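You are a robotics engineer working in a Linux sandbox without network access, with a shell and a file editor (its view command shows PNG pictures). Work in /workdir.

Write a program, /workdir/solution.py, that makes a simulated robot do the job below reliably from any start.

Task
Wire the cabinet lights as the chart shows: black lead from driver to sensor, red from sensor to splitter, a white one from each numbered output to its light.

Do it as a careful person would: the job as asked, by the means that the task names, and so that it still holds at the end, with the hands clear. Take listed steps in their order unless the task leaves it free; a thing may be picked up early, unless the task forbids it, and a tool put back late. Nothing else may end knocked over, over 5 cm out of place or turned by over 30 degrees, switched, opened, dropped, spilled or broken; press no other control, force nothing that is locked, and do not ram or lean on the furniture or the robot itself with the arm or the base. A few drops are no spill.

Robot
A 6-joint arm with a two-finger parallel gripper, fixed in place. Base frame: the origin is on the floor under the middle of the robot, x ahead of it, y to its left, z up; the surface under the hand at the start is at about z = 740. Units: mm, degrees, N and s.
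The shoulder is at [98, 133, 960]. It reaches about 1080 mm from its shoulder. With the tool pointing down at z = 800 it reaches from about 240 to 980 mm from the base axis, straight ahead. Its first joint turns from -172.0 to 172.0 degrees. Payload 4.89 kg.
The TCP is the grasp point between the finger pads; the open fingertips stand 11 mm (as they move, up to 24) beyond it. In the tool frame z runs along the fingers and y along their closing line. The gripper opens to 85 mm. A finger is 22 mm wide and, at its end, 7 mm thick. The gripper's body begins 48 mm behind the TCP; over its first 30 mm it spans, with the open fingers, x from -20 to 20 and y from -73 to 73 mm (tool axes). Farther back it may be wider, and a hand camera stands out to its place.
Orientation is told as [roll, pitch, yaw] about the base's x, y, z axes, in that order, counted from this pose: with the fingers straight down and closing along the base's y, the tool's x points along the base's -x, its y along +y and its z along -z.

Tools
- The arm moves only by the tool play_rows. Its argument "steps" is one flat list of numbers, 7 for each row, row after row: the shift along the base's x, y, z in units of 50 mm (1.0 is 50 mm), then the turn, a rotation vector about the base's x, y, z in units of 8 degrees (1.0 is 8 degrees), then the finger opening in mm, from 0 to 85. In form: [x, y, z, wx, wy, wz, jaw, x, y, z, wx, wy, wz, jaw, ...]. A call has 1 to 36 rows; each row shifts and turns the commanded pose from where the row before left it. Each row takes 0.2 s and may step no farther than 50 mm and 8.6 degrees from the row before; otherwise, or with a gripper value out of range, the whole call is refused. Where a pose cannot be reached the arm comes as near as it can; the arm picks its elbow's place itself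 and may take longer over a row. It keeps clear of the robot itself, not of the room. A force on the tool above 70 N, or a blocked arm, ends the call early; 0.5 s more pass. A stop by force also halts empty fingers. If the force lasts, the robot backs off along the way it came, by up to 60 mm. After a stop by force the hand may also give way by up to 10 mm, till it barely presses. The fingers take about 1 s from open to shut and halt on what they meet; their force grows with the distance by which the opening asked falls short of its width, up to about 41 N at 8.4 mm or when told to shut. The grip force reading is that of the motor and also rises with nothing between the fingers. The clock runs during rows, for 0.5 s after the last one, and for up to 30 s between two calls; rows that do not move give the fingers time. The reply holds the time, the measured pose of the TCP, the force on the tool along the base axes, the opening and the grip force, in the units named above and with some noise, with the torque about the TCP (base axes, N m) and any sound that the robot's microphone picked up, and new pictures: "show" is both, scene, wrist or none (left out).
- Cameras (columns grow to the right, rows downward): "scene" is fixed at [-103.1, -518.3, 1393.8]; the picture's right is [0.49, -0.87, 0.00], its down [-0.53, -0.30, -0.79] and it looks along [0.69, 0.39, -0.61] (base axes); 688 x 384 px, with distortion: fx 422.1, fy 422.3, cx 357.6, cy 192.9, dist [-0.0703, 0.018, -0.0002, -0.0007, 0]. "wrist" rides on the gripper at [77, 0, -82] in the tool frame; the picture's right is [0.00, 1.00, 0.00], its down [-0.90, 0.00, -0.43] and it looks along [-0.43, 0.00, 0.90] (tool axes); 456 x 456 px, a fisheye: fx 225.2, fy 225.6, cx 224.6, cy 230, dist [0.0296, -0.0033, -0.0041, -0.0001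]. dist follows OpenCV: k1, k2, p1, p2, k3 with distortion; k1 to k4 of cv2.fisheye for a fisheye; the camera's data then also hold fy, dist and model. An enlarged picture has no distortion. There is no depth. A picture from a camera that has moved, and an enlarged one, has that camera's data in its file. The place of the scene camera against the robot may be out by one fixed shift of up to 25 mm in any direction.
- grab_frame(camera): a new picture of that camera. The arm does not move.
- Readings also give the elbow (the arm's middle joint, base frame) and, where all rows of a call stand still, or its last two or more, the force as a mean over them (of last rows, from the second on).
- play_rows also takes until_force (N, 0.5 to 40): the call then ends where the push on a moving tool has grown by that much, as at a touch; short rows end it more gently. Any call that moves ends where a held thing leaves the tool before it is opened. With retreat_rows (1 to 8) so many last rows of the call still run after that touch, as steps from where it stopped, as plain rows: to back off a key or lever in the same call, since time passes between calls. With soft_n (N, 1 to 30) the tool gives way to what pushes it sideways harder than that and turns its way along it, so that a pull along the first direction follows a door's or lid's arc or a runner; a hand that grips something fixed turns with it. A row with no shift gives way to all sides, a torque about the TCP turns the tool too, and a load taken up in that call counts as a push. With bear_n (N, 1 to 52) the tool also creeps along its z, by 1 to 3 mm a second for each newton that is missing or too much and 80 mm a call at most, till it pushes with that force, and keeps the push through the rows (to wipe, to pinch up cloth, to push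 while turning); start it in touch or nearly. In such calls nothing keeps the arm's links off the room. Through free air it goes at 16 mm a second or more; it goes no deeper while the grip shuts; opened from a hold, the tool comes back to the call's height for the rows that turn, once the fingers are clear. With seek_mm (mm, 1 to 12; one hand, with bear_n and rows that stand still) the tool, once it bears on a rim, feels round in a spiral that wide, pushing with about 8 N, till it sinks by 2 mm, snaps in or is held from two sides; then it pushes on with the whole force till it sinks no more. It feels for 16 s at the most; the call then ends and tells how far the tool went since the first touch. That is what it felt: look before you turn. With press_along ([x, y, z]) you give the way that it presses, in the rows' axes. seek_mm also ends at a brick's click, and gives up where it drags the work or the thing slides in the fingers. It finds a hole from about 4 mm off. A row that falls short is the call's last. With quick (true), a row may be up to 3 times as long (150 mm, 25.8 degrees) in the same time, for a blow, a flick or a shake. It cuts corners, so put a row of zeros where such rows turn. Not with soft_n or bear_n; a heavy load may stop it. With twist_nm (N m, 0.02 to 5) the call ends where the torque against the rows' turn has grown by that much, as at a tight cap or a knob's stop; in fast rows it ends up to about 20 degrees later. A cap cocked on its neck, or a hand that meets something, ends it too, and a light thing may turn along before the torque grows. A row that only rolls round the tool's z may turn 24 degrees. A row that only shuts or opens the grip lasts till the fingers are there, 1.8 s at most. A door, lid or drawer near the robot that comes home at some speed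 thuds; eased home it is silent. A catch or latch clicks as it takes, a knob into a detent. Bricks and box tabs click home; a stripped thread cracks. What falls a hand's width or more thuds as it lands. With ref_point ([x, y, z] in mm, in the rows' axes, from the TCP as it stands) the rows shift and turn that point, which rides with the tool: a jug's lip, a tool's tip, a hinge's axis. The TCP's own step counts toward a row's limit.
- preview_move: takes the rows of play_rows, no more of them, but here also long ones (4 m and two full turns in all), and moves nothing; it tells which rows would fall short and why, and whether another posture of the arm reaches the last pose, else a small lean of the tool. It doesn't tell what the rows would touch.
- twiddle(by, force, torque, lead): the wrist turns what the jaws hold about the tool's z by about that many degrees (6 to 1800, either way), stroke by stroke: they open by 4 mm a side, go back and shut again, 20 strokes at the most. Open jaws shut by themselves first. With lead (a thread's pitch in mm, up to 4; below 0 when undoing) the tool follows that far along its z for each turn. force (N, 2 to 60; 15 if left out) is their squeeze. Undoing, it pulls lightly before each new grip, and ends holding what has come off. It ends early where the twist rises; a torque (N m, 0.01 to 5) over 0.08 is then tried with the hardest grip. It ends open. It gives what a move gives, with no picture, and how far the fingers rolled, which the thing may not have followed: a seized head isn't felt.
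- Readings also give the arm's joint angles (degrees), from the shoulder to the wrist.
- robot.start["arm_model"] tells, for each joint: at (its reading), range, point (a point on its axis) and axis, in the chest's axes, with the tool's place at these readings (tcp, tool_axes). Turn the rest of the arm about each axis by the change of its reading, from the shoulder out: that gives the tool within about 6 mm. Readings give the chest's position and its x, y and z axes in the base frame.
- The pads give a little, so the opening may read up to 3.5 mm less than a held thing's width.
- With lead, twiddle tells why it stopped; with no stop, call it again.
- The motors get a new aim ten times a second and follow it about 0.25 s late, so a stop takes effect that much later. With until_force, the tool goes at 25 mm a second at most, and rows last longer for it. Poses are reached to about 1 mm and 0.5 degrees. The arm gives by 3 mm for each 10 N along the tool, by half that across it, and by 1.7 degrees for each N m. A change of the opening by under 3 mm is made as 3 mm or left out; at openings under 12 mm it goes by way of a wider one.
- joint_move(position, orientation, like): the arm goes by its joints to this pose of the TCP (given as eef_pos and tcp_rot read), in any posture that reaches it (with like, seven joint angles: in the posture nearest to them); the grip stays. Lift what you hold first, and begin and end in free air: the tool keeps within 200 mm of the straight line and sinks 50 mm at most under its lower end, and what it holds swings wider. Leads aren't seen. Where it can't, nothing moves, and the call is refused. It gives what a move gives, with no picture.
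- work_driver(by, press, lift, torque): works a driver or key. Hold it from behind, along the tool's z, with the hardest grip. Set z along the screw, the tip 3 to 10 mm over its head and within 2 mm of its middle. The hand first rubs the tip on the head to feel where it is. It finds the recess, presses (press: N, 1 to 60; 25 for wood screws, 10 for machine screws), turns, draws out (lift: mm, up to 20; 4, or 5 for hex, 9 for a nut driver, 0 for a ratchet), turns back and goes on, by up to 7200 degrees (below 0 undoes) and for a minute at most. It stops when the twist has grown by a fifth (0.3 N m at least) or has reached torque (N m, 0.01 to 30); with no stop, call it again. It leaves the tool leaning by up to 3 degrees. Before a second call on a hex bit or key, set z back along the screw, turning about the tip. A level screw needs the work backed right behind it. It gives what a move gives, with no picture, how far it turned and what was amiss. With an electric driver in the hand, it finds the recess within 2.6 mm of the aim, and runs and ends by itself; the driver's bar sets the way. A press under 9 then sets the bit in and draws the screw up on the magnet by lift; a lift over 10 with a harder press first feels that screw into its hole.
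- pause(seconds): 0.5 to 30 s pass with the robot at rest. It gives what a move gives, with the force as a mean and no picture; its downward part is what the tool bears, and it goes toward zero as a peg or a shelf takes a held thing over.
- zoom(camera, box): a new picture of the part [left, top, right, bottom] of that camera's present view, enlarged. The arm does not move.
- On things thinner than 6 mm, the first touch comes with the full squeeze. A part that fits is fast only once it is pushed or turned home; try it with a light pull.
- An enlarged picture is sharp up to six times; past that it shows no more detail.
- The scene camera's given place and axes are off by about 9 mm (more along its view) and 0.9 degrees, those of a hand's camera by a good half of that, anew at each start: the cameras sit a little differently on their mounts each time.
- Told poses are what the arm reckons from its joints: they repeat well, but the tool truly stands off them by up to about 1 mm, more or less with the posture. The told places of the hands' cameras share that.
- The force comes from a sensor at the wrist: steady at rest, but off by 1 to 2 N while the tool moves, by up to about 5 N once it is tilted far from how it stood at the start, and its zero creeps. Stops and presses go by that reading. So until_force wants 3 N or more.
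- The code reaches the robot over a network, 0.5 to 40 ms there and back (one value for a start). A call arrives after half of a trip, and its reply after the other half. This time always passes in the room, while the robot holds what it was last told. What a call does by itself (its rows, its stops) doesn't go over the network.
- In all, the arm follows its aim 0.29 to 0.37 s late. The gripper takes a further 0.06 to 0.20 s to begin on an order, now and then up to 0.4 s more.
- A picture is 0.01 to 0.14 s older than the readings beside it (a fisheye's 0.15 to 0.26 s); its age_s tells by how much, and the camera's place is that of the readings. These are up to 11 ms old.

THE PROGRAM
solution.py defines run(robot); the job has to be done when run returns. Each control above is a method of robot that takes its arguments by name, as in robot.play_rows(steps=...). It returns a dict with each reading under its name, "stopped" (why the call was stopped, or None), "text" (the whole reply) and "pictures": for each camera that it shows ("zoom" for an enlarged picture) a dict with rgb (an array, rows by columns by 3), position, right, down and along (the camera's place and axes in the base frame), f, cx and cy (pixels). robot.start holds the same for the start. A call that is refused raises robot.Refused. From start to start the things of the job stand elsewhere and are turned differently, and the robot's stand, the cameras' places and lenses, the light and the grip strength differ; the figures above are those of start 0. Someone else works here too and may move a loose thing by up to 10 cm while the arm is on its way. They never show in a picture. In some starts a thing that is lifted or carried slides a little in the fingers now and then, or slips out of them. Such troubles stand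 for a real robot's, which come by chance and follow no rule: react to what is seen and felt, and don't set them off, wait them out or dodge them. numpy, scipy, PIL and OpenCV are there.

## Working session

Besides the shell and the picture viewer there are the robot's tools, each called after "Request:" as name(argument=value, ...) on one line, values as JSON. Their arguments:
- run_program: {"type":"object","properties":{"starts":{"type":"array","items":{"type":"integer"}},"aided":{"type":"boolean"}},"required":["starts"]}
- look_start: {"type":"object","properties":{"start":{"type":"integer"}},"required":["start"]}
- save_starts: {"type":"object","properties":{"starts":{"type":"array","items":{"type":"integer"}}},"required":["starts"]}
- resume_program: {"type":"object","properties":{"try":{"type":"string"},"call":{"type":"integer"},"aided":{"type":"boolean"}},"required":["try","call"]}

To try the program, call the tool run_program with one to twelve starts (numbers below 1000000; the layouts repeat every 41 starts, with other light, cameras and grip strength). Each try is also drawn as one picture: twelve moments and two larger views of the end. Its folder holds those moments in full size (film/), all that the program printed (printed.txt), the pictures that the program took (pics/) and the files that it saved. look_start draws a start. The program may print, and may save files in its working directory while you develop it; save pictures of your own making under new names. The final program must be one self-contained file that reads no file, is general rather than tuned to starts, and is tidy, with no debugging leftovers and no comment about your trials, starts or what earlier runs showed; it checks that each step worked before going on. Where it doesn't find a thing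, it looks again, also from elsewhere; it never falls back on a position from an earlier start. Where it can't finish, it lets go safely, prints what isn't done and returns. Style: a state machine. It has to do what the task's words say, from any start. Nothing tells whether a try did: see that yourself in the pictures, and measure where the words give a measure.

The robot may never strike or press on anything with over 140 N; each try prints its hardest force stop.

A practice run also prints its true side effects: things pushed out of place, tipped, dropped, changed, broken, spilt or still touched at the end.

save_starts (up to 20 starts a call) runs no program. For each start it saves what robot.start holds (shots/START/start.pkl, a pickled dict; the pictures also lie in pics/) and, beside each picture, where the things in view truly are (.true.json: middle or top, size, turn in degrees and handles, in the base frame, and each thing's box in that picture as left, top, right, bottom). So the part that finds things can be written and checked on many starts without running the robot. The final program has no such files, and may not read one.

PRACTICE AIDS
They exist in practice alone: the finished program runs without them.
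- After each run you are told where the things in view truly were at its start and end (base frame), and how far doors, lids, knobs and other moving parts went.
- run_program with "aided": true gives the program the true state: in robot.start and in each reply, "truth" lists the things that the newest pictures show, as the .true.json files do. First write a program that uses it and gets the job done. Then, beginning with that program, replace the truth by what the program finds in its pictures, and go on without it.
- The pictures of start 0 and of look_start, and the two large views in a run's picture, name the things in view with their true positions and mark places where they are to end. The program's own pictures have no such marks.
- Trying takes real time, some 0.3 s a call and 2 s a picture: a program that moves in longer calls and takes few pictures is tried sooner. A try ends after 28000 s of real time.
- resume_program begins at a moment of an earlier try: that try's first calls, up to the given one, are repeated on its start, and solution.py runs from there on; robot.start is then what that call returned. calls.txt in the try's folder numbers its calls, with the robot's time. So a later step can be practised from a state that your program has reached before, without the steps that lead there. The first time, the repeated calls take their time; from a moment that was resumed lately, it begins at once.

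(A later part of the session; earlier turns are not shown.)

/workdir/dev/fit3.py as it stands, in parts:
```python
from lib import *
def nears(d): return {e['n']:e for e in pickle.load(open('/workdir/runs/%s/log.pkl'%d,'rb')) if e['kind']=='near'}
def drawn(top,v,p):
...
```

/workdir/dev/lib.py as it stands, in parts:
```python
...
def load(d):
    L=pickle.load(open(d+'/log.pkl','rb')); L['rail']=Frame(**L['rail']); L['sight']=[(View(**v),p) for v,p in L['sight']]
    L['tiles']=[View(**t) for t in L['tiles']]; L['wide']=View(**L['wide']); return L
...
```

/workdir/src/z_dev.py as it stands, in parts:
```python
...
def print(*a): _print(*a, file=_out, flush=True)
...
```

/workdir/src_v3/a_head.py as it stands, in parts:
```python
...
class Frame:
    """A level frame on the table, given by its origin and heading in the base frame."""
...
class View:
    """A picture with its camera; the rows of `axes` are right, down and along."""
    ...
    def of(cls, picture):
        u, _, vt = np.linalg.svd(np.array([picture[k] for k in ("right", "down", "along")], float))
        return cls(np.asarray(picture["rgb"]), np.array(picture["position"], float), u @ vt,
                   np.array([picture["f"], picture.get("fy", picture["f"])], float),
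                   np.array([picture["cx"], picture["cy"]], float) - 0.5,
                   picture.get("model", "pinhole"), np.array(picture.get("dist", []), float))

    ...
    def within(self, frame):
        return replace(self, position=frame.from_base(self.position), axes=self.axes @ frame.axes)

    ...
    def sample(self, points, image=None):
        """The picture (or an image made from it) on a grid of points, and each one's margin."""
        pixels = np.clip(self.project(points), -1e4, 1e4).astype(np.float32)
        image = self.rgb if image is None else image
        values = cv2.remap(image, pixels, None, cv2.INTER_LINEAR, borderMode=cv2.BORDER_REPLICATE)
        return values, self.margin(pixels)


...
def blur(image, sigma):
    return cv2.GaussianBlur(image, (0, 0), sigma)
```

```bash
cd /workdir; cat src/f_plan.py
```

```text
# ---------------------------------------------------------------- choosing holds

class Grasp(Enum):
    """What the fingers close on, with its width."""
    FLANKS = 14.0
    ENDS = 26.0
    CABLE = 3.2


@dataclass
class Hold:
    """A way to hold a lead, at `run` mm from one of its plugs.

    `offset` is the tool's place ahead and to the left of the point, `tilt` its turn, roll and pitch;
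    `seat` is the tool's angles at the socket, if the plug can be pushed in with this hold.
    """
    kind: Grasp
    plug: Plug
    point: np.ndarray
    heading: float
    cost: float
    jaw: float
    gap: float
    offset: tuple = (0.0, 0.0)
    tilt: tuple = (0.0, 0.0, 0.0)
    run: float = 0.0
    slope: float = 0.0
    seat: np.ndarray = None

    @property
    def lie(self):
        """The axes of the held part as it lies."""
        return attitude([self.heading, 0.0, self.slope])

    @property
    def length(self):
        """How much of the lead hangs from this hold."""
        return CABLE_LENGTH[self.plug.colour] + 2 * SLEEVE - self.run

    def pose(self):
        """The tool's pose; over a lying lead its lowest corner stays `gap` above the table."""
        angles = Rotation.from_matrix(self.lie @ attitude(self.tilt)).as_euler("ZXY", degrees=True)
        axes, point = tool_axes(angles), self.point + self.lie[:, :2] @ self.offset
        lowest = abs(axes[2]) @ [6.0, self.jaw / 2 + 7.0, 5.0] + 5.0 * (1 - np.cos(np.radians(angles[2])))
        back = BITE + (0.0 if self.plug.socket else max(lowest + self.gap - point[2], 0.0) / -axes[2, 2])
        return point - back * axes[:, 2], angles


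def lead_line(plug, step=3.0):
    """A lead from the pin of this plug on: points, their distance from that plug, and their radii."""
    corners = np.vstack([plug.at(np.array([20.0, 0.0])), plug.cable, plug.mate.at(np.array([0.0, 20.0]))])
    runs = np.r_[0.0, np.cumsum(np.linalg.norm(np.diff(corners, axis=0), axis=1))] - 20.0
    run = np.arange(-20.0, runs[-1], step)
    to_plug = np.minimum(abs(run), abs(run - runs[-2]))
    points = np.stack([np.interp(run, runs, column) for column in corners.T], axis=1)
    return points, run, np.select([to_plug < 7.0, to_plug < 22.0], [7.5, 4.0], CABLE_Z)


class Bench:
    """The leads as last seen, and what the hand can do among them."""

    def __init__(self, hand, top, plugs, attempts):
        self.hand, self.top, self.plugs, self.attempts = hand, top, plugs, np.reshape(attempts, (-1, 3))
        self.lines = {plug: lead_line(plug) for plug in plugs}
        self.solids = {plug: self.solid(plug) for plug in plugs if plugs.index(plug) < plugs.index(plug.mate)}
        self.loops = np.vstack([solid for plug, solid in self.solids.items() if plug.wired] + [FAR_AWAY])
        self.arches = self.loops[self.loops[:, 2] > 12.0]
        self.face = np.array([(x, 0.0, z, 1.0) for x in np.arange(*RAIL_ENDS, 5.0)
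                              for z in np.linspace(2.0, RAIL_HEIGHT, 6)])

    def solid(self, plug):
        """Where a lead may be, as rows of x, y, z and radius; one look leaves a loop's height in doubt."""
        points, runs, radii = self.lines[plug]
        if not plug.wired:
            return np.c_[points, radii]
        doubt = np.minimum(points[:, 2], 12.0) if plug.colour == "white" else 50.0
        doubt = doubt * ramp(np.minimum(runs, runs[-1] - 20.0 - runs), 20.0, 80.0)
        heights = np.maximum(points[:, 2] + np.outer([-0.5, 0.0, 0.5, 1.0], doubt), CABLE_Z)
        return np.vstack([np.c_[self.top.locate(self.top.project(points), z), radii] for z in heights])

    def other_leads(self, plug):
        return np.vstack([solid for p, solid in self.solids.items() if plug not in (p, p.mate)] + [FAR_AWAY])

    def things_around(self, plug, run):
        """Whatever the fingers must miss when they take this plug's lead at `run` mm from the plug."""
        points, runs, radii = self.lines[plug]
        things = np.vstack([self.face, self.other_leads(plug), np.c_[points, radii][abs(runs - run) > 26.0]])
        return things[np.linalg.norm(things[:, :2] - points[np.argmin(abs(runs - run)), :2], axis=1) < 110.0]

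    @staticmethod
    def room(things, position, angles, jaw):
        """The least distance between the gripper and these things; cables in the air yield to its flare."""
        x, y, z = ((things[:, :3] - position) @ tool_axes(angles)).T
        flare = np.where((things[:, 2] > 12.0) & (things[:, 3] == CABLE_Z), 0.3, 1.0)
        wide = 11.0 + 0.3 * flare * np.maximum(-z - 15.0, 0)
        thick = jaw / 2 + 7.0 + 0.49 * flare * np.maximum(14.0 - z, 0)
        gaps = np.max([abs(x) - wide, abs(y) - thick, z - BITE - 5.0], axis=0) - things[:, 3]
        return gaps.min(initial=99.0)

    def best_of(self, holds, held):
        """The cheapest of these holds that is within reach and has room.

        Places already tried cost more, and so do leads that the `held` points would hook when they rise.
        """
        if not holds:
            return None
        plug, best = holds[0].plug, None
        things = self.things_around(plug, holds[0].run)
        for hold in sorted(holds, key=lambda h: h.cost):
            if best and best.cost <= hold.cost:
                break
            position, angles = hold.pose()
            room = self.room(things, position, angles, hold.jaw)
            if room > 0.8 and self.hand.reaches(position - np.outer([0.0, HOVER], tool_axes(angles)[:, 2]), angles):
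                apart = np.linalg.norm(self.attempts - position, axis=1)
                hold.cost += (0.25 * max(0.0, (1.5 if hold.gap > 4 else 4.0) - room)
                              + 0.8 * np.sum(apart < 5.0) + 1.2 * np.sum(apart < 25.0))
                best = hold if not best or hold.cost < best.cost else best
        if best:
            best.cost += (1.2 * (nearest(held, self.other_leads(plug)).min() < 5.0)
                          + 2.0 * (nearest(held, self.loops).min() < 6.0)
                          + 5.0 * ramp(-nearest(held, self.arches).min(), -15.0, -3.0))
        return best

    def plug_hold(self, plug, seating):
        """A hold on a lying plug; for `seating`, one that leaves its front free for the socket."""
        alongs, turns, pitches = (((-2.5, -5, -8), (0,), (0, -12, -22)) if seating
                                  else ((0, -6, 6, -12, 12), (0, 180), (0, -15, 15, -25, 25)))
        holds = [Hold(Grasp.FLANKS, plug, plug.position, plug.heading,
                      0.04 * abs(along) + 0.06 * abs(roll) + 0.03 * abs(pitch + (-plug.slope if turn else plug.slope))
                      + 0.15 * gap + 0.04 * (26 - jaw) + turn / 400,
                      jaw, gap, (along, 0.0), (turn, roll, pitch), slope=plug.slope)
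                 for jaw, along, turn, pitch in itertools.product((26.0, 20.0), alongs, turns, pitches)
                 for roll, gap in ((0, 2.0), (0, 5.5), (-10, 1.5), (10, 1.5), (-18, 1.0), (18, 1.0))]
        holds += [Hold(Grasp.ENDS, plug, plug.position, plug.heading, 2.2 + 0.1 * abs(aside) + 0.03 * abs(pitch),
                       36.0, 9.0, (0.0, aside), (turn, 0, pitch))
                  for aside, turn, pitch in itertools.product((0, -3, 3, -6, 6), (90, -90), (0, -12, 12, -20, 20))
                  if not seating]
        return self.best_of(holds if plug.score else [], plug.at(np.arange(-12.0, 25.0, 4.0)))

    def cable_holds(self, plug):
        """Holds on the cable, from this plug to the middle of its lead."""
        points, runs, _ = self.lines[plug]
        return [self.best_of([Hold(Grasp.CABLE, plug, points[i], heading_of(points[i - 2] - points[i + 2]),
                                   2.0 + 0.015 * runs[i] + 0.08 * abs(pitch) + turn / 400, 14.0, 0.0,
                                   tilt=(turn, 0, pitch), run=runs[i])
                              for turn in (0, 180) for pitch in (0, -15, 15)], points[i - 5:i + 6])
                for i in np.flatnonzero((runs > 38.0) & (runs < runs[-1] / 2))[::5]
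                if points[i, 2] < 5.0 and points[i, 1] > TABLE_EDGE + 10]

    def seated_hold(self, plug, socket):
        """A hold on a plug that is in a socket, to bring it to this one."""
        hold = Hold(Grasp.FLANKS, plug, plug.position, FACING, 0.0, 26.0, 0.0, (-4.0, 0.0))
        angles = self.seat_angles(hold, plug.socket)
        return replace(hold, tilt=(0.0, 0.0 if angles is None else angles[1], 0.0), seat=self.seat_angles(hold, socket))

    def seating_hold(self, plug, socket):
        """A hold on a lying plug with which the arm can push it into this socket."""
        hold = self.plug_hold(plug, seating=True)
        seat = self.seat_angles(hold, socket) if hold else None
        return None if seat is None else replace(hold, seat=seat)

    def seat_angles(self, hold, socket):
        """The tool's angles with the held plug in this socket; it leans over if it has to."""
        position, angles = hold.pose()
        offset = (position - hold.point) @ tool_axes(angles)
        for roll in (0, 10, -10, 18, -18, 25, -25, 32, -32, 40, -40):
            angles = np.array([FACING, roll, hold.tilt[2]])
            home = [SOCKET_X[socket], -BODY, SOCKET_Z] + tool_axes(angles) @ offset
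            if self.hand.reaches(home + np.array([[0, 8, 0], [0, -50, 0], [0, -50, 20]]), angles):
                return angles
        return None

    def free_run(self, hold):
        """How much of a loose lead lies between this hold and the nearest loop that crosses it."""
        points, runs, _ = self.lines[hold.plug]
        return abs(runs[nearest(points, self.loops) < 4.0] - hold.run).min(initial=999.0)

    def first_hold(self, colour, socket):
        """The best hold on a loose lead: for this socket if it can be, or else to lay the lead in the clear.

        The white loops fill the table from the right: a lead with an easy plug on the left can wait,
        and one without any easy plug is moved while it still offers a fair hold.
        """
        loose = [plug for plug in self.plugs if plug.colour == colour and not plug.socket and not plug.mate.socket]
        seating = {plug: self.seating_hold(plug, socket) for plug in loose}
        easy = [plug for plug, hold in seating.items() if hold and hold.cost < 3.0 and self.free_run(hold) > 40.0]
        options = []
        for plug in loose:
            ends = [end for end in (plug, plug.mate) if end in easy]
            cost = (4.0 * (1 - plug.score) + 6.0 * any(end.position[0] < 215.0 for end in ends)
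                    - 1.5 * ramp(max(plug.position[0], plug.mate.position[0]), 450.0, 700.0))
            holds = [seating[plug]]
            if not ends:
                holds += [self.plug_hold(plug, seating=False)] + ([] if easy else self.cable_holds(plug))
            options += [(cost + hold.cost + 2.5 * (hold.seat is None) - 6.0 * (not ends and hold.cost < 3.5)
                         + np.interp(self.free_run(hold), [25.0, 50.0, 200.0], [6.0, 1.5, 0.0]), hold)
                        for hold in holds if hold]
        return min(options, key=lambda option: option[0], default=(0.0, None))[1]

    def tail_spots(self, hold, socket, tried):
        """Places for the far plug of a lead that is laid towards this socket, and what speaks against each."""
        x, side = SOCKET_X[socket], -1.0 if hold.plug.colour == "white" else 1.0
        spots = level_grid(x + side * np.arange(90.0, 500.0, 15.0), np.arange(-215.0, -109.0, 15.0), 0.0).reshape(-1, 3)
        slack = hold.length - 76.0 - np.linalg.norm(spots - [x, -BODY - SLEEVE, 0.0], axis=1)
        others = self.other_leads(hold.plug)
        tall = np.vstack([others[others[:, 2] + others[:, 3] > 10.0], self.loops])
        middles = spots + np.multiply.outer([0.15, 0.3], [x, -170.0, 0.0] - spots)
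        costs = ((slack / np.where(slack > 0, 55.0, 18.0)) ** 2 + ((spots[:, 1] + 165.0) / 50.0) ** 2
                 + 1.2 * ramp(-nearest(spots, others), -40.0, 0.0) + 6.0 * ramp(-nearest(spots, tall), -80.0, -15.0)
                 + 2.0 * ramp(-nearest(middles, self.arches).min(axis=0), -30.0, 0.0)
                 + sum(3.0 * ramp(-np.linalg.norm(spots - spot, axis=1), -70.0, 0.0) for spot in tried))
        return spots, costs

    def corner(self, plug, socket):
        """The turning point on the way of a lead's second plug, in front of the loops that it has to pass."""
        x = SOCKET_X[socket]
        between = self.arches[(self.arches[:, 0] > plug.position[0] - 10.0) & (self.arches[:, 0] < x - 30.0), 1]
        return np.array([x, between.min(initial=-85.0 if plug.colour == "white" else -35.0) - 30.0, CARRY_Z])


# ---------------------------------------------------------------- carrying a lead

class Route:
    """Finds how the tool has to stand on the way of a held lead.

    A stop is x, y, z and a share: 0 if the held part is to be there, 1 if the cable is to hang there.
    """

    def __init__(self, hand, hold, grip):
        self.hand, self.grip, self.axes = hand, grip, tool_axes(STANCES)
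        self.trail = self.axes @ (-hold.lie[:, 0] @ hand.axes)

    def stances(self, stop):
        """For each stance at this stop: the held point, the last joint's angle, and how awkward it is."""
        points = stop[:3] - stop[3] * HANG * self.trail * [1, 1, 0]
        spare, twist = self.hand.posture(points + self.axes @ self.grip, STANCES)
        lean = np.degrees(np.arccos(-self.axes[:, 2, 2]))
        costs = (0.5 * np.maximum(25.0 - spare, 0) + np.maximum(abs(twist) - 155.0, 0)
                 + np.maximum(lean - 25.0 - stop[2] / 5.0, 0) + (STANCES[:, 1] / 20.0) ** 2
                 + ((self.trail[:, 2] + 0.5 * ramp(stop[2], 100.0, 250.0)) / 0.4) ** 2
                 + stop[3] * (wrap(heading_of(-self.trail) - FACING) / 40.0) ** 2)
        return points, twist, costs

    def through(self, corners, last):
        """For each leg between the corners its poses (held point, angles); the last one leads on to `last`."""
        def wrist(twist, angles):
            return np.c_[twist / 30.0, angles[..., 1] / 15.0, angles[..., 2] / 20.0]

        hand, total, stages = self.hand, np.zeros(1), []
        before = wrist(hand.posture(hand.position, hand.angles)[1], hand.angles)
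        for leg, (start, end) in enumerate(zip(corners, corners[1:])):
            for stop in np.linspace(start, end, int(np.linalg.norm(end - start) / 70.0) + 2)[1:]:
                points, twist, costs = self.stances(stop)
                steps = total[:, None] + cdist(before, wrist(twist, STANCES), "sqeuclidean")
                stages.append((leg, points, steps.argmin(axis=0)))
                total, before = steps.min(axis=0) + costs, wrist(twist, STANCES)
        if last is not None:
            goal = wrist(hand.posture(corners[-1, :3] + tool_axes(last) @ self.grip, last)[1], last)
            total += 4.0 * cdist(before, goal, "sqeuclidean")[:, 0]
        index, legs = total.argmin(), [[] for _ in corners[1:]]
        for leg, points, parents in reversed(stages):
            legs[leg].insert(0, (points[index], STANCES[index]))
            index = parents[index]
        return legs

    def plan(self, start, hold, socket, spots, costs):
        """The spot for the tail, the poses that draw the lead up, and those that lay it down from there."""
        top = hold.length + 65.0
        best = np.argsort(costs)[:90]
        spot = spots[min(best, key=lambda i: costs[i] + 0.5 * self.stances(np.r_[spots[i, :2], top, 1.0])[2].min())]
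        inward = np.clip(SURVEY_EYES[0, 0] - start[0], -0.4 * top, 0.4 * top) * (hold.plug.colour == "white")
        corners = np.array([[*start, 0.0], [start[0] + inward, np.clip(start[1], -190.0, -100.0), top, 0.0],
                            [*spot[:2], top, 1.0], [*spot[:2], hold.length - 5.0, 1.0],
                            [SOCKET_X[socket], -140.0 if hold.seat is None else -75.0, 90.0, 0.0]])
        up, across, sink, down = self.through(corners, hold.seat)
        return spot, (up, across, sink + down)
```

```bash
cd /workdir; cat src/g_job.py; cat src/z_dev.py
```

```text
# ---------------------------------------------------------------- the job

class State(Enum):
    FIND_RAIL = auto()
    CALIBRATE = auto()
    SURVEY = auto()
    CHOOSE = auto()
    APPROACH = auto()
    INSPECT = auto()
    TAKE = auto()
    UNPLUG = auto()
    HOIST = auto()
    LAY = auto()
    SWING = auto()
    LINE_UP = auto()
    PROBE = auto()
    PUSH_HOME = auto()
    LET_GO = auto()
    PRESS_AGAIN = auto()
    FINISH = auto()
    DONE = auto()


class Job:
    """The state machine; each state is a method that returns the next state."""

    def __init__(self, robot):
        self.hand = Hand(robot)
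        self.guesses = rail_candidates(View.of(robot.start["pictures"]["scene"]))
        self.searches = self.rounds = 0
        self.seated = set()         # the sockets that have their plugs
        self.doubtful = set()       # those of them whose plugs may have come out
        self.spots = {}             # socket: where the tails of the leads laid towards it were put
        self.bystanders = []        # the plugs that lay on the table when the last lead was taken up
        self.close_looks = []       # (plug as surveyed, plug as seen from close by or None)
        self.attempts = []          # tool positions of the holds tried since a plug last went in
        self.tried = Counter()      # other set-backs since then
        self.way_back = []          # the tool's poses since the held lead last lay at ease
        self.bench = self.hold = self.socket = self.side_view = self.grip = self.spot = self.legs = self.idle = None

    def run(self):
        state = State.FIND_RAIL
        while state is not State.DONE:
            state = getattr(self, state.name.lower())()

    def find_rail(self):
        """Look at the most likely place of the rail from above."""
        hand = self.hand
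        hand.move(hand.aim * [1, 1, 0] + max(hand.aim[2], 340.0) * UP)
        self.searches += 1
        if not self.guesses or self.searches > 8:
            print("The rail was not found.")
            return State.FINISH
        guess = self.guesses.pop(0)[1]
        hand.rail, hand.mount = guess, np.zeros(6)
        hand.look_from(SURVEY_EYES[0])
        score, hand.rail = rail_candidates(hand.wide())[0]
        if score < 1.2:
            return State.FIND_RAIL
        if np.linalg.norm(guess.from_base(hand.rail.to_base(SURVEY_EYES[0])) - SURVEY_EYES[0]) > 100.0:
            self.guesses.insert(0, (score, hand.rail))
            return State.FIND_RAIL
        return State.CALIBRATE

    def calibrate(self):
        """Sight the sockets from several sides, for the rail's place and the camera's seat."""
        hand, sightings = self.hand, []
        for eye, heading, spans in SIGHTING_STATIONS:
            hand.look_from(np.array(eye, float), heading)
            for left, right in spans:
                slack, depths = (15.0, [0.0]) if sightings else (30.0, [0.0, -12.0, 12.0, -24.0, 24.0, -36.0, 36.0])
                view = hand.zoom([[x, 0, z] for x in (left - slack, right + slack) for z in (20, 55)])
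                pixels = max((find_sockets(hand.corrected(view), slack, y) for y in depths), key=len)
                if len(pixels) >= (1 if sightings else 4):
                    sightings.append((view, pixels))
                    hand.rail, hand.mount, misses = fit_rail(sightings, hand.rail)
            if not sightings:
                return State.FIND_RAIL
        return State.SURVEY if np.sum(misses < 1.0) >= 18 else State.FIND_RAIL

    def survey(self):
        """Look over the whole table and work out which plugs belong together."""
        hand = self.hand
        self.rounds += 1
        if self.rounds > MOST_ROUNDS:
            return State.FINISH
        hand.jaw = 60.0
        eye = SURVEY_EYES[self.tried["look"] % len(SURVEY_EYES)]
        if not hand.look_from(eye, pitch=13.0) and np.linalg.norm(hand.camera().position - eye) > 60.0:
            self.rise()
            return State.SURVEY
        views = [hand.corrected(hand.zoom(level_grid([x, x + 290.0], [TABLE_EDGE, 0.0], 0.0)))
                 for x in (-250.0, 40.0, 330.0, 620.0)]
        top = top_view(views, (-250.0, TABLE_EDGE - 6), (910.0, 6.0), 0.5)
        self.doubtful = {socket for socket in self.seated if hand.popped or looks_empty(top, socket)}
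        plugs = [plug for colour in COLOURS for plug in self.read_leads(top, colour)]
        self.bench = Bench(hand, top, plugs, self.attempts)
        return State.CHOOSE

    def lying_plugs(self, top, colour, seated):
        """What may be lying plugs of this colour, put right by the looks from close by."""
        shadows = [top.locate(top.project(plug.at(-6.0)), PLUG_Z) for plug in seated]
        lying = [plug for plug in find_plugs(top, colour)
                 if plug.at(SLEEVE)[1] < 5.0 and all(np.linalg.norm(plug.position - s) > 15.0 for s in shadows)]
        for plug, (surveyed, seen) in itertools.product(lying, self.close_looks):
            if surveyed.colour == colour and np.linalg.norm(plug.position - surveyed.position) < 10.0:
                plug.reverse = None
                if seen:
                    plug.position, plug.heading = seen.position, seen.heading
                else:
                    plug.score *= 0.5
        return sorted(lying, key=lambda plug: -plug.score)

    def surcharge(self, anchor, tail):
        """What speaks against this lying plug being the tail of that seated one."""
        if anchor.socket not in self.spots:
            return 0.0
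        unmoved = any(np.linalg.norm(tail.position - plug.position) < 4.0 for plug in self.bystanders)
        miss = np.linalg.norm(tail.position - self.spots[anchor.socket][-1])
        return 12.0 * np.log1p((miss / 40.0) ** 2) + 60.0 * unmoved

    def read_leads(self, top, colour):
        """The plugs of one colour, seated or lying, each with its mate and cable."""
        links = [link for c, *link in CHART if c == colour]
        seated = {s: Plug.seated(colour, s) for link in links for s in link if s in self.seated}
        lying = self.lying_plugs(top, colour, seated.values())[:2 * len(links) - len(seated) + 2]
        costs, wired = cable_costs(top, colour), []
        taken = np.zeros_like(costs)
        for first, second in ([seated.pop(s) for s in link] for link in links if set(link) <= set(seated)):
            ways = follow_cable(top, costs, first, [second])
            first.mate, second.mate = second, first
            first.cable = ways.get(second, ways[None])[1]
            second.cable = first.cable[::-1]
            cv2.polylines(taken, [top.project(first.cable).round().astype(np.int32)], False, 0.6, 9)
            wired += [first, second]
        return wired + pair_up(top, np.maximum(costs, taken), list(seated.values()) + lying,
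                               len(links) - len(wired) // 2, self.surcharge)

    def choose(self):
        """Decide on the next hold: the tail of a lead that is half done, or else a loose lead.

        Where a tail is in doubt or cannot be taken, its lead is unplugged and laid anew.
        """
        bench, looks = self.bench, self.tried["look"]
        if self.doubtful:
            return State.PRESS_AGAIN
        colour, *sockets = next((link for link in CHART if not set(link[1:]) <= self.seated), [None])
        if not sockets:
            return State.FINISH
        self.socket = next(socket for socket in sockets if socket not in self.seated)
        anchor = next((plug for plug in bench.plugs if plug.socket in sockets), None)
        if not anchor:
            self.hold = bench.first_hold(colour, self.socket)
        else:
            self.hold = bench.seating_hold(anchor.mate, self.socket) if anchor.margin > 20.0 else None
        stuck = anchor and len(self.attempts) % 3 == 2
        if self.hold and self.hold.cost < 5.0 + 1.5 * looks and not stuck:
            return State.APPROACH
        if stuck or anchor and looks >= 2:
            self.hold, self.socket = bench.seated_hold(anchor, sockets[0]), sockets[0]
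            return State.APPROACH
        self.tried["look"] += 1
        return State.SURVEY if looks < 8 else State.FINISH

    def approach(self):
        """Hover over the hold; a lying plug is first looked at from one side."""
        hand, hold = self.hand, self.hold
        position, angles = hold.pose()
        self.attempts.append(position)
        hover = position - HOVER * tool_axes(angles)[:, 2]
        if hold.kind is not Grasp.CABLE and not hold.plug.socket:
            sides = hover + 30.0 * UP + np.outer([-105.0, 105.0], unit(angles[0] + 90))
            side = min(sides, key=lambda side: (not hand.reaches(side, angles), abs(side[1] + 140.0)))
            hand.settle(side, angles, jaw=hold.jaw)
            self.side_view = self.close_view()
        hand.settle(hover, angles, jaw=hold.jaw)
        if np.linalg.norm(hand.position - hover) > 15.0:
            return State.SURVEY
        return State.TAKE if hold.plug.socket else State.INSPECT

    def close_view(self):
        low, high = self.hold.point[:2] - 48.0, self.hold.point[:2] + 48.0
        view = self.hand.zoom(level_grid([low[0], high[0]], [low[1], high[1]], 0.0))
        return top_view([self.hand.corrected(view)], low, high, 0.5)

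    def inspect(self):
        """See from close by how the lead lies now, and fit the hold to it."""
        hold, plug, top = self.hold, self.hold.plug, self.close_view()
        if hold.kind is Grasp.CABLE:
            across = hold.point + np.arange(-5.0, 5.1, 0.5)[:, None] * unit(hold.heading + 90)
            cover = top.sample(across[None])[0][0, :, COLOURS.index(plug.colour)]
            if cover.sum() < 3.0:
                return State.SURVEY
            hold.point = cover @ across / cover.sum()
            return State.TAKE
        seen, reverse = (fit_plug([self.side_view, top], plug, plug.heading + turn) for turn in (0, 180))
        seen = reverse if reverse.score > seen.score + 0.05 else seen
        seen = seen if seen.score > 0.33 else None
        if not seen or abs(wrap(seen.heading - plug.heading)) > 60.0:
            self.close_looks.append((plug, seen))
            return State.SURVEY
        plug.position, plug.heading, plug.slope = seen.position, seen.heading, seen.slope
        refit = self.bench.plug_hold(plug, False) if hold.seat is None else self.bench.seating_hold(plug, self.socket)
        self.hold = refit or replace(hold, point=plug.position, heading=plug.heading, slope=plug.slope)
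        return State.TAKE

    def take(self):
        """Lower the fingers by feel, close them and check by the width what they hold."""
        hand, hold = self.hand, self.hold
        position, angles = hold.pose()
        down = tool_axes(angles)[:, 2]
        self.grip = None
        hand.move(position - HOVER * down, angles, jaw=hold.jaw)
        hand.settle(position - 45.0 * down, angles, step=20.0)
        hand.move(position + 4.0 * (hold.kind is not Grasp.FLANKS) * down, angles, step=4.0, until_force=4.0)
        if (position - hand.position) @ down > 3.0:
            return State.LET_GO
        hand.move(jaw=0.0, rest=1)
        if not self.holding():
            return State.LET_GO
        self.grip = (hand.position - hold.point) @ hand.axes
        self.close_looks.clear()
        self.way_back.clear()
        if hold.plug.socket:
            return State.UNPLUG
        return State.SWING if hold.plug.mate.socket else State.HOIST

    def holding(self):
        return abs(self.hand.width - self.hold.kind.value) < 2.5

    def held_point(self):
        return self.hand.position - self.hand.axes @ self.grip

    def draw(self, point, angles=None):
        """Carry the held part of a lead to this point by feel; tell whether it came without a tug."""
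        hand = self.hand
        angles = hand.angles if angles is None else angles
        self.way_back.append((hand.aim, hand.angles))
        hand.move(point + tool_axes(angles) @ self.grip, angles, step=15.0,
                  until_force=min(7.0 + 3.0 * self.tried["tug"], 19.0))
        self.tried["tug"] += bool(hand.reading["stopped"])
        return self.holding() and not hand.reading["stopped"]

    def lift(self, height):
        return self.draw(self.held_point() - height * self.hand.axes[:, 2] + [0, -3, 0])

    def unplug(self):
        """Pull the held plug straight out of its socket."""
        hand = self.hand
        hand.move(hand.aim + [0, -55, 0], step=3.0, rest=2)
        if not self.holding() or self.held_point()[1] > -55.0:
            self.grip = None
            return State.LET_GO
        self.seated.remove(self.hold.plug.socket)
        hand.popped = False
        return State.HOIST

    def hoist(self):
        """Draw the lead up, out from among the others, until it hangs free."""
        if not self.lift(65.0):
            return State.LET_GO
        spots, costs = self.bench.tail_spots(self.hold, self.socket, self.spots.get(self.socket, ()))
        route = Route(self.hand, self.hold, self.grip)
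        self.spot, self.legs = route.plan(self.held_point(), self.hold, self.socket, spots, costs)
        return State.LAY if all(self.draw(*pose) for pose in self.legs[0]) else State.LET_GO

    def lay(self):
        """Set the hanging lead's tail on its spot and lay the cable from there towards the socket."""
        hand = self.hand
        self.way_back.clear()
        for leg in self.legs[1:]:
            hand.move(rest=6)
            for point, angles in leg:
                hand.move(point + tool_axes(angles) @ self.grip, angles, step=15.0, turn=4.0)
                if not self.holding():
                    return State.LET_GO
        if self.hold.seat is None:
            return State.LET_GO
        self.spots.setdefault(self.socket, []).append(self.spot)
        self.bystanders = [plug for plug in self.bench.plugs if not plug.socket]
        return State.LINE_UP

    def swing(self):
        """Bring the tail of a lead round to its socket, low over the table."""
        hold, corner = self.hold, self.bench.corner(self.hold.plug, self.socket)
        clear = np.array([hold.point[0], min(hold.point[1], corner[1]), CARRY_Z])
        arrived = self.lift(25.0) and self.draw(clear, self.hand.angles * [1, 0, 1]) and self.draw(corner, hold.seat)
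        return State.LINE_UP if arrived else State.LET_GO

    def line_up(self):
        """Bring the plug, turned the right way, to just in front of its socket."""
        mouth = np.array([SOCKET_X[self.socket], -BODY - 24.0, SOCKET_Z + 2.0])
        arrived = self.draw(mouth + [0, -26, 18], self.hold.seat) and self.draw(mouth)
        return State.PROBE if arrived and np.linalg.norm(self.held_point() - mouth) < 8.0 else State.LET_GO

    def thrust(self):
        return (self.idle - self.hand.force)[1]

    def probe(self):
        """Feel for the socket with the pin, at several heights: the rail's face stops it dead, the socket yields."""
        hand = self.hand
        home = [SOCKET_X[self.socket], -BODY, SOCKET_Z] + tool_axes(hand.angles) @ self.grip
        down = tool_axes(hand.angles * [1, 1, 0])[:, 2]
        hand.settle()
        if not hand.settle(home + [0, -15, 0], step=8.0, until_force=8.0):
            return State.LET_GO
        self.idle, tries = hand.force, []
        for offset in (0.0, 4.0, -4.0, 8.0, -8.0):
            aim, touches = home + offset * down, []
            hand.move(aim + [0, -15, 0], step=8.0)
            for beyond in np.arange(-4.0, 12.0, 3.0):
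                hand.move(aim + [0, beyond, 0], step=4.0, rest=2)
                if "snap" in hand.heard:
                    return State.PUSH_HOME
                if self.thrust() > 3.0:
                    touches.append((hand.position[1], self.thrust()))
                if self.thrust() > 19.0:
                    break
            advance, growth = np.subtract(touches[-1], touches[0]) if touches else (0.0, 0.0)
            if advance > 0.04 * growth > 0.0:
                return State.PUSH_HOME
            tries.append((hand.position[1] - 0.1 * abs(offset), aim))
            hand.move(aim + [0, -15, 0], step=8.0)
        deepest = max(tries, key=lambda entry: entry[0])[1]
        hand.move(deepest + [0, -15, 0], step=8.0)
        hand.move(deepest + [0, -4, 0], step=4.0, rest=2)
        return State.PUSH_HOME

    def push_home(self):
        """Push harder step by step until the plug snaps home."""
        hand = self.hand
        for _ in range(9):
            if "snap" in hand.heard or self.thrust() > 50.0 or hand.reading["stopped"] or not self.holding():
                break
            hand.move(hand.aim + [0, 3, 0], step=4.0, rest=2)
        if "snap" not in hand.heard:
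            hand.move(hand.position + [0, -60, 0], step=8.0)
            return State.LET_GO
        hand.move(hand.aim + [0, 2, 0], step=4.0, rest=2)
        hand.move(hand.position - [0, 0.5, 0], step=4.0)
        self.seated.add(self.socket)
        self.spots = {socket: spots for socket, spots in self.spots.items() if socket == self.socket}
        self.attempts.clear()
        self.tried.clear()
        self.grip = None
        return State.LET_GO

    def let_go(self):
        """Take back and lay down what is still in the air, open the fingers a little and draw them straight out."""
        hand, hold = self.hand, self.hold
        if self.grip is not None and self.holding():
            for position, angles in reversed(self.way_back):
                hand.move(position, angles, step=15.0, until_force=12.0)
            spot = self.held_point()
            spot[1:] = np.clip(spot[1], TABLE_EDGE + 15.0, -12.0), min(hold.point[2], PLUG_Z) + 1.0
            angles = np.array([hand.angles[0], *hold.tilt[1:]])
            for _ in range(8):
                if not hand.reaches(spot + tool_axes(angles) @ self.grip, angles):
                    spot[0] += 25.0 * np.sign(SURVEY_EYES[0, 0] - spot[0])
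            hand.move(spot + tool_axes(angles) @ self.grip, angles, step=4.0, until_force=4.0)
        hand.move(jaw=max(hold.jaw - 2.0, hand.width + 7.0), rest=1)
        if self.socket in self.seated:
            hand.move(hand.aim - 30.0 * hand.axes[:, 2], step=15.0)
            hand.move(hand.aim * [1, 1, 0] + 140.0 * UP)
        else:
            hand.move(hand.aim - 30.0 * hand.axes[:, 2], step=15.0, until_force=5.0)
            self.rise()
        return State.SURVEY

    def press_again(self):
        """Feel for each plug that may have come out, and push it home if it is still there."""
        hand, lost = self.hand, set()
        for plug in [plug for plug in self.bench.plugs if plug.socket in self.doubtful]:
            hold = self.bench.seated_hold(plug, plug.socket)
            position, angles = hold.pose()
            down = tool_axes(angles)[:, 2]
            hand.settle(position - HOVER * down, angles, jaw=hold.jaw)
            if hand.move(position, angles, step=4.0, until_force=5.0):
                hand.move(jaw=0.0, rest=1)
                if abs(hand.width - hold.kind.value) < 4.0:
                    hand.move(position + [0, 24, 0], step=2.0, until_force=40.0)
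                    hand.move(hand.position - [0, 0.5, 0], step=4.0)
                else:
                    lost.add(plug.socket)
                hand.move(jaw=hold.jaw, rest=1)
            hand.move(hand.aim - 30.0 * down, step=15.0, until_force=5.0)
            self.rise()
        self.seated -= lost
        self.doubtful, hand.popped = set(), False
        return State.SURVEY if lost else State.CHOOSE

    def rise(self):
        """Draw the open hand up by feel; where a lead hangs on a finger, give it slack and try again."""
        hand = self.hand
        for heading in (90, 180, 0, 270, 90, 0):
            if hand.move(hand.aim * [1, 1, 0] + max(hand.aim[2], 170.0) * UP, step=20.0, until_force=6.0):
                return
            hand.move(hand.aim + 25.0 * unit(heading) - 10.0 * UP, step=5.0, until_force=6.0)

    def finish(self):
        """Leave the hand high above the table and tell what is not done."""
        hand = self.hand
        hand.move(hand.aim * [1, 1, 0] + max(hand.aim[2], 250.0) * UP, jaw=60.0)
        for colour, first, second in CHART:
            if not {first, second} <= self.seated:
                print(f"Not done: the {colour} lead between {first} and {second}.")
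        return State.DONE


def run(robot):
    Job(robot).run()


# ---- development hooks
import pickle, time, traceback
LOG = []; KEEP = []
_out = open('dev.txt', 'w'); _print = print
def print(*a): _print(*a, file=_out, flush=True)
def _d(v): return dict(v.__dict__)
_top_view = top_view
def top_view(views, low, high, cell):
    t = _top_view(views, low, high, cell); JOB.before = getattr(JOB, 'last', None); JOB.last = (views, t); return t
_fit_plug = fit_plug; FITS = []
def fit_plug(*a):
    FITS.append(_fit_plug(*a)); return FITS[-1]
def _picture(job, n):
    views, top = job.last
    g = level_grid(np.arange(-250, 910, 0.8), np.arange(40, -300, -0.8), 0.0)
    best = np.full(g.shape[:2], -1e9); out = np.zeros(g.shape, np.uint8)
    for t in views:
        im, m = t.sample(g); k = m > best; out[k] = im[k]; best[k] = m[k]
    px = lambda P: ((top.locate(top.project(P), 0.0)[..., :2] - [-250, 40]) / [0.8, -0.8]).round().astype(np.int32)
    cols = [(0, 200, 255), (0, 255, 0), (255, 0, 255), (0, 0, 255), (255, 255, 0), (0, 128, 128)]
    for k, p in enumerate(job.bench.solids):
        cv2.polylines(out, [px(job.bench.lines[p][0])], False, cols[k % 6], 1)
    cv2.putText(out, str(n), (5, 25), 0, 0.8, (255, 0, 0), 2)
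    cv2.imwrite('top%02d.jpg' % n, out[..., ::-1])
def run(robot):
    global JOB
    job = JOB = Job(robot); hand = job.hand; state = State.FIND_RAIL; t0 = time.time()
    calls = [0]
    for name in ('play_rows', 'zoom', 'grab_frame', 'pause'):
        def counted(f=getattr(robot, name), name=name, **k):
            calls[0] += 1; r = f(**k)
            if name == 'play_rows' and (r['stopped'] or r.get('heard') or state in (State.PROBE, State.PUSH_HOME, State.UNPLUG) or 'out of reach' in r['text']):
                print('      #%d' % calls[0], hand.rail.from_base(r['eef_pos']).round(1), (np.array(r.get('mean force', r['wrist_force'])) @ hand.rail.axes).round(1), r['width'], r.get('heard', ''), str(r['stopped'] or '').replace('the force on the tool changed by as much as','touch')[:90], r.get('out of reach, approached as far as the arm can', ''))
            return r
        setattr(hand, 'robot', hand.robot if hand.robot is not robot else type('R', (), {})())
        setattr(hand.robot, name, counted)
    try:
        while state is not State.DONE:
            if FORCE_POP and state is State.CHOOSE and len(job.seated) == 12 and FORCE_POP.pop() and job.rounds % 2: job.doubtful = {'light 4', 'output 2'}
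            if state is State.CHOOSE and (job.rounds > CAP or time.time() - t0 > 4500): print('CAPPED'); state = State.FINISH
            if state is State.CHOOSE and job.rounds in FORCE_UNPLUG[int(abs(hand.mount[0]) * 1000) % len(FORCE_UNPLUG)]: job.tried['look'] = 2; [setattr(p, 'margin', 0.0) for p in job.bench.plugs]
            nxt = getattr(job, state.name.lower())()
            info = ''
            if state is State.CALIBRATE: info = str((hand.rail, hand.mount.round(2)))
            if state is State.SURVEY and nxt is State.CHOOSE:
                _picture(job, job.rounds)
                LOG.append(dict(kind='survey', n=job.rounds, views=[_d(v) for v in job.last[0]], seated=list(job.seated), rail=_d(hand.rail), spots={k: list(v) for k, v in job.spots.items()}, by=[p.position for p in job.bystanders], plugs=[(p.colour, p.socket, p.position, p.heading, p.score, id(p), id(p.mate), p.margin) for p in job.bench.plugs])); KEEP.append(job.bench.plugs)
                info = 'R%d ' % job.rounds + ' '.join('%s%s/%.0f' % (p.colour[0], '*' if p.socket and p.mate.socket else '%.2f' % min(p.score, p.mate.score), min(p.margin, 999)) for p in job.bench.solids)
            if state is State.CHOOSE and nxt is State.APPROACH:
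                h = job.hold; info = '%s%s | %s %s %s h%.0f c%.1f j%.0f g%.1f a%.0f,%.0f %s' % (job.socket, ' UNPLUG' if h.plug.socket else ' RELAY' if h.seat is None else '', h.kind.name.lower(), h.plug.colour[0], h.point[:2].round(), h.heading, h.cost, h.jaw, h.gap, *h.offset, h.tilt if any(h.tilt) else '') + (' run %.0f' % h.run if h.run else '')
            if state is State.CHOOSE and nxt is State.SURVEY: info = 'LOOK ' + ('c%.1f' % job.hold.cost if job.hold else 'none')
            if state is State.HOIST and nxt is State.LAY:
                info = 'exp %s hang %s' % (job.spot[:2].round().astype(int).tolist(), job.legs[1][-1][1].astype(int).tolist())
            if state is State.APPROACH: planned = (job.hold.kind.name, job.hold.plug.colour, job.hold.point, job.hold.heading)
            if state is State.INSPECT and planned[0] != 'CABLE':
                LOG.append(dict(kind='near', n=job.rounds, views=[_d(v) for v in job.before[0] + job.last[0]], hold=planned))
                p, h = FITS[-2], job.hold; info = 'z%.1f h%.0f s%.0f %.2f/%.2f j%.0f g%.1f a%.0f %s' % (p.position[2], p.heading, p.slope, p.score, FITS[-1].score, h.jaw, h.gap, h.offset[0], h.tilt if any(h.tilt) else '')
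            if state is State.PRESS_AGAIN: info = 'pressed'
            if state is State.TAKE: info = 'w%.1f z%.1f' % (hand.width, hand.position[2])
            if FILM and state in (State.HOIST, State.LAY): hand.robot.grab_frame(camera='scene')
            if info or nxt in (State.SURVEY, State.LET_GO, State.FINISH) and state is not State.LET_GO:
                print('#%d %.0fs %s>%s %s' % (calls[0], hand.reading['clock'], state.name, nxt.name, info))
            state = nxt
    except Exception:
        traceback.print_exc(); print(traceback.format_exc())
    pickle.dump(LOG, open('log.pkl', 'wb'))
    print('END seated', len(job.seated), 'rounds', job.rounds)
    _print('END seated', len(job.seated), 'rounds', job.rounds, 'real %.0f' % (time.time() - t0))
FORCE_POP = [True]
FORCE_UNPLUG = [()]
FILM = False
CAP = 34
```

```bash
cd /workdir; awk 'length > 120 {print FILENAME": "FNR": "length}' src/[a-g]_*.py; cat dev/ed.py; python -m pyflakes --version 2>/dev/null; for n in $(grep -oE "^[A-Z_]+ =" src/a_head.py | cut -d' ' -f1); do echo -n "$n:$(cat src/[a-g]_*.py | grep -cw $n) "; done; echo; cat src/[a-g]_*.py | grep -oE "def [a-z_]+" | cut -d' ' -f2 | sort -u | while read n; do c=$(cat src/[a-g]_*.py | grep -cw $n); [ $c -lt 2 ] && echo -n "$n "; done; echo; ls runs | tail -5; ls runs/026* | head -30
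```

```text
src/c_leads.py: 82: 121
def sub(path, old, new):
    s=open(path).read(); assert s.count(old)==1,(path,old,s.count(old)); open(path,'w').write(s.replace(old,new))
def between(path,a,b,new):
    s=open(path).read(); i=s.index(a); j=s.index(b,i); open(path,'w').write(s[:i]+new+s[j:])
a,c,e,f,g,z=['/workdir/src/'+n+'.py' for n in 'a_head c_leads e_hand f_plan g_job z_dev'.split()]
TABLE_Z:3 SOCKET_Z:8 SOCKET_X:10 RAIL_ENDS:2 RAIL_HEIGHT:2 FACING:6 TABLE_EDGE:6 COLOURS:5 CABLE_LENGTH:3 CABLE_Z:5 PLUG_Z:11 BODY:6 SLEEVE:8 HANG:2 CHART:4 ARM_ROOT:2 MAST:2 BITE:3 HOVER:5 CARRY_Z:3 SURVEY_EYES:6 SIGHTING_STATIONS:2 STANCES:7 MOST_ROUNDS:2 UP:8 FAR_AWAY:3 TOOL_DOWN:4 
approach calibrate choose find_rail finish hoist inspect let_go line_up press_again probe push_home survey unplug 
026_start220
026_start221
026_start224
026_start226
026_start227
runs/026_start191:
calls.txt
dev.txt
film
film.png
log.pkl
pics
printed.txt
solution.py
top01.jpg
top02.jpg
top03.jpg
top04.jpg
top05.jpg
top06.jpg
top07.jpg
top08.jpg
top09.jpg
top10.jpg
top11.jpg
top12.jpg
top13.jpg

runs/026_start192:
calls.txt
dev.txt
film
film.png
log.pkl
pics
```

View /workdir/start0/pics/000_scene.png

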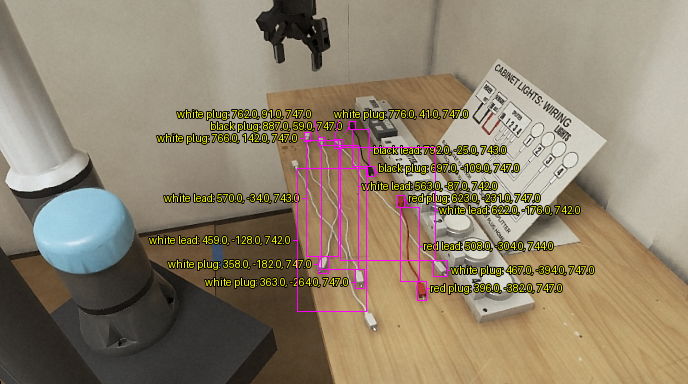

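```bash
cd /workdir; ls runs/026_start191/pics | head -20; ls runs | sed 's/.*start//' | sort -nu | wc -l; ls shots | wc -l; ls shots/5 shots/5/pics 2>/dev/null
```

```text
000_scene.json
000_scene.png
000_wrist.json
000_wrist.png
004_wrist.json
004_wrist.png
006_zoom.json
006_zoom.png
007_zoom.json
007_zoom.png
008_zoom.json
008_zoom.png
011_zoom.json
011_zoom.png
013_zoom.json
013_zoom.png
014_zoom.json
014_zoom.png
017_zoom.json
017_zoom.png
90
45
shots/5:
pics
start.pkl

shots/5/pics:
000_scene.json
000_scene.png
000_scene.true.json
000_wrist.json
000_wrist.png
000_wrist.true.json
```

```bash
cd /workdir; cat > dev/labels.py <<'E'
import glob, cv2, numpy as np, os
seen={}
for d in sorted(glob.glob('runs/02[3-6]_start*')):
    n=int(d.split('start')[1])
    z=sorted(glob.glob(d+'/pics/*_zoom.png'))
    if len(z)>2: seen[n%41]=(n,z[:2])
print(len(seen), sorted(set(range(41))-set(seen)))
tiles=[]
for k in sorted(seen):
    n,z=seen[k]
    row=[]
    for f in z:
        im=cv2.imread(f); im=cv2.resize(im,(250,int(250*im.shape[0]/im.shape[1])),interpolation=cv2.INTER_AREA)
        t=np.zeros((80,250,3),np.uint8); t[:min(80,len(im))]=im[:80]; row.append(t)
    t=np.hstack(row); cv2.putText(t,str(k),(2,76),0,0.5,(0,0,255),1); tiles.append(t)
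while len(tiles)%3: tiles.append(np.zeros_like(tiles[0]))
cv2.imwrite('dev/v.png',np.vstack([np.hstack(tiles[i:i+3]) for i in range(0,len(tiles),3)]))
E
python dev/labels.py
```

```text
36 [32, 33, 34, 36, 40]
```

View /workdir/dev/v.png

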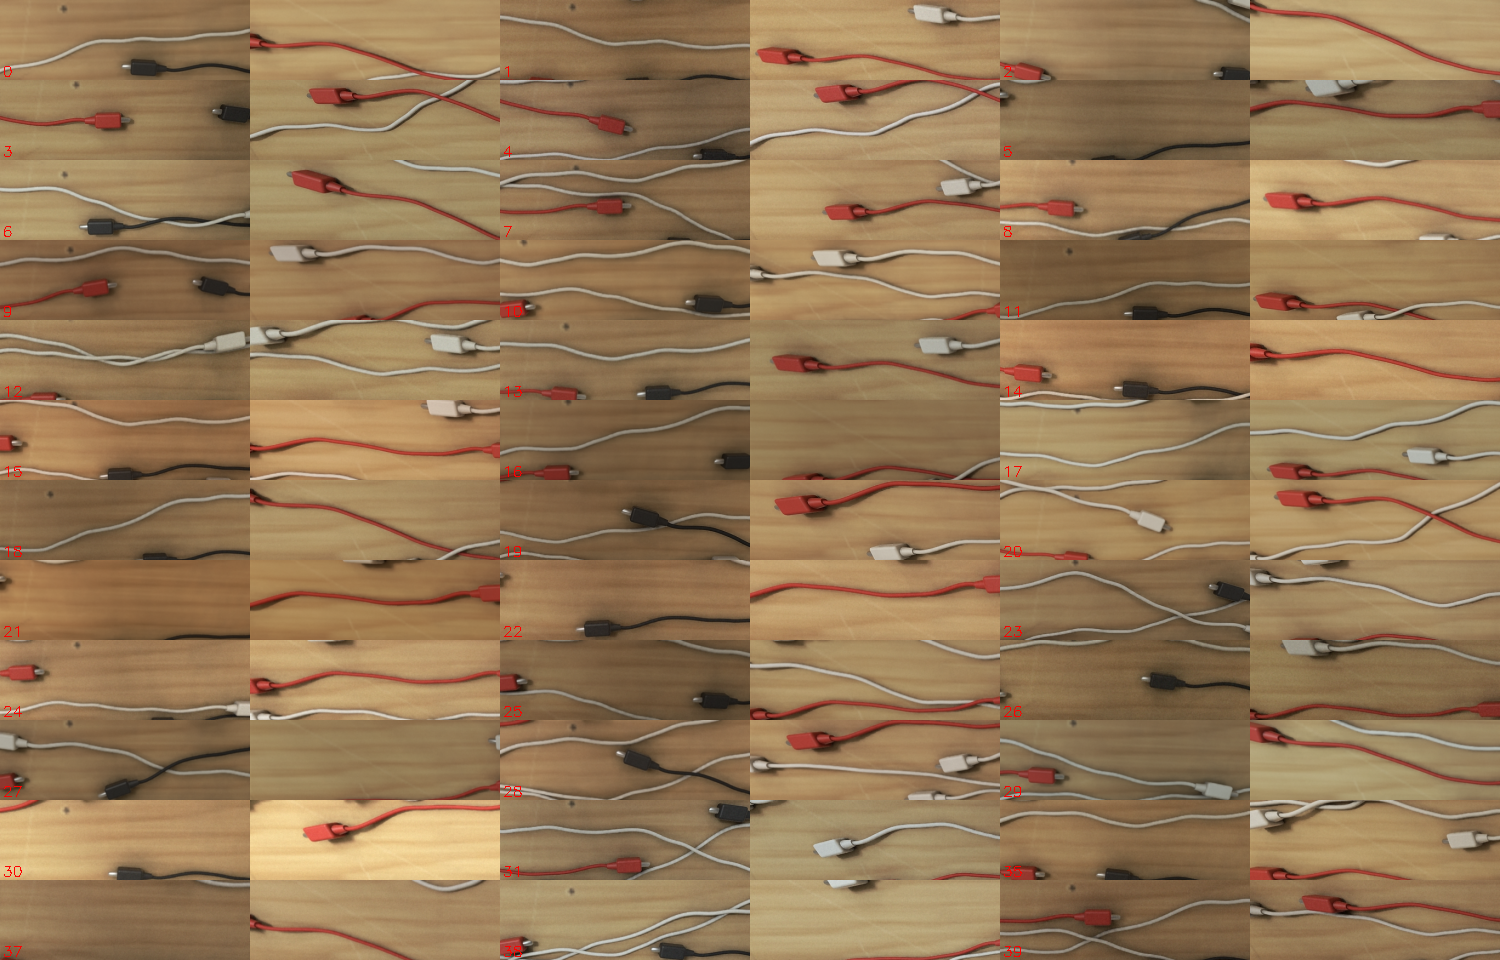

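```bash
cd /workdir; cat > dev/labels.py <<'E'
import glob, cv2, numpy as np, os, json, pickle, sys
sys.path.insert(0,'/workdir')
src=''.join(open('src/'+n+'.py').read() for n in 'a_head b_rail c_leads'.split()); 
import types; M=types.ModuleType('M'); sys.modules['M']=M; exec(src,M.__dict__)
seen={}
for d in sorted(glob.glob('runs/02[3-6]_start*')):
    n=int(d.split('start')[1])
    if os.path.exists(d+'/log.pkl'): seen[n%41]=d
tiles=[]
for k in sorted(seen):
    d=seen[k]; L=pickle.load(open(d+'/log.pkl','rb')); rail=M.Frame(**L[0]['rail']); del L
    row=[]
    for f,(x0,x1) in zip(sorted(glob.glob(d+'/pics/*_zoom.png'))[:2],((180,380),(425,725))):
        j=json.load(open(f[:-3]+'json')); j['rgb']=cv2.imread(f)
        v=M.View.of(j).within(rail)
        x,z=np.meshgrid(np.arange(x0,x1,1.0),np.arange(95,15,-1.0))
        row.append(v.sample(np.stack([x,0*x,z],-1),M.blur(v.rgb,1.0))[0])
    t=np.hstack(row); cv2.putText(t,str(k),(2,76),0,0.5,(0,0,255),1); tiles.append(t)
while len(tiles)%3: tiles.append(np.zeros_like(tiles[0]))
cv2.imwrite('dev/v.png',np.vstack([np.hstack(tiles[i:i+3]) for i in range(0,len(tiles),3)]))
E
python dev/labels.py
```

```text
(no output)
```

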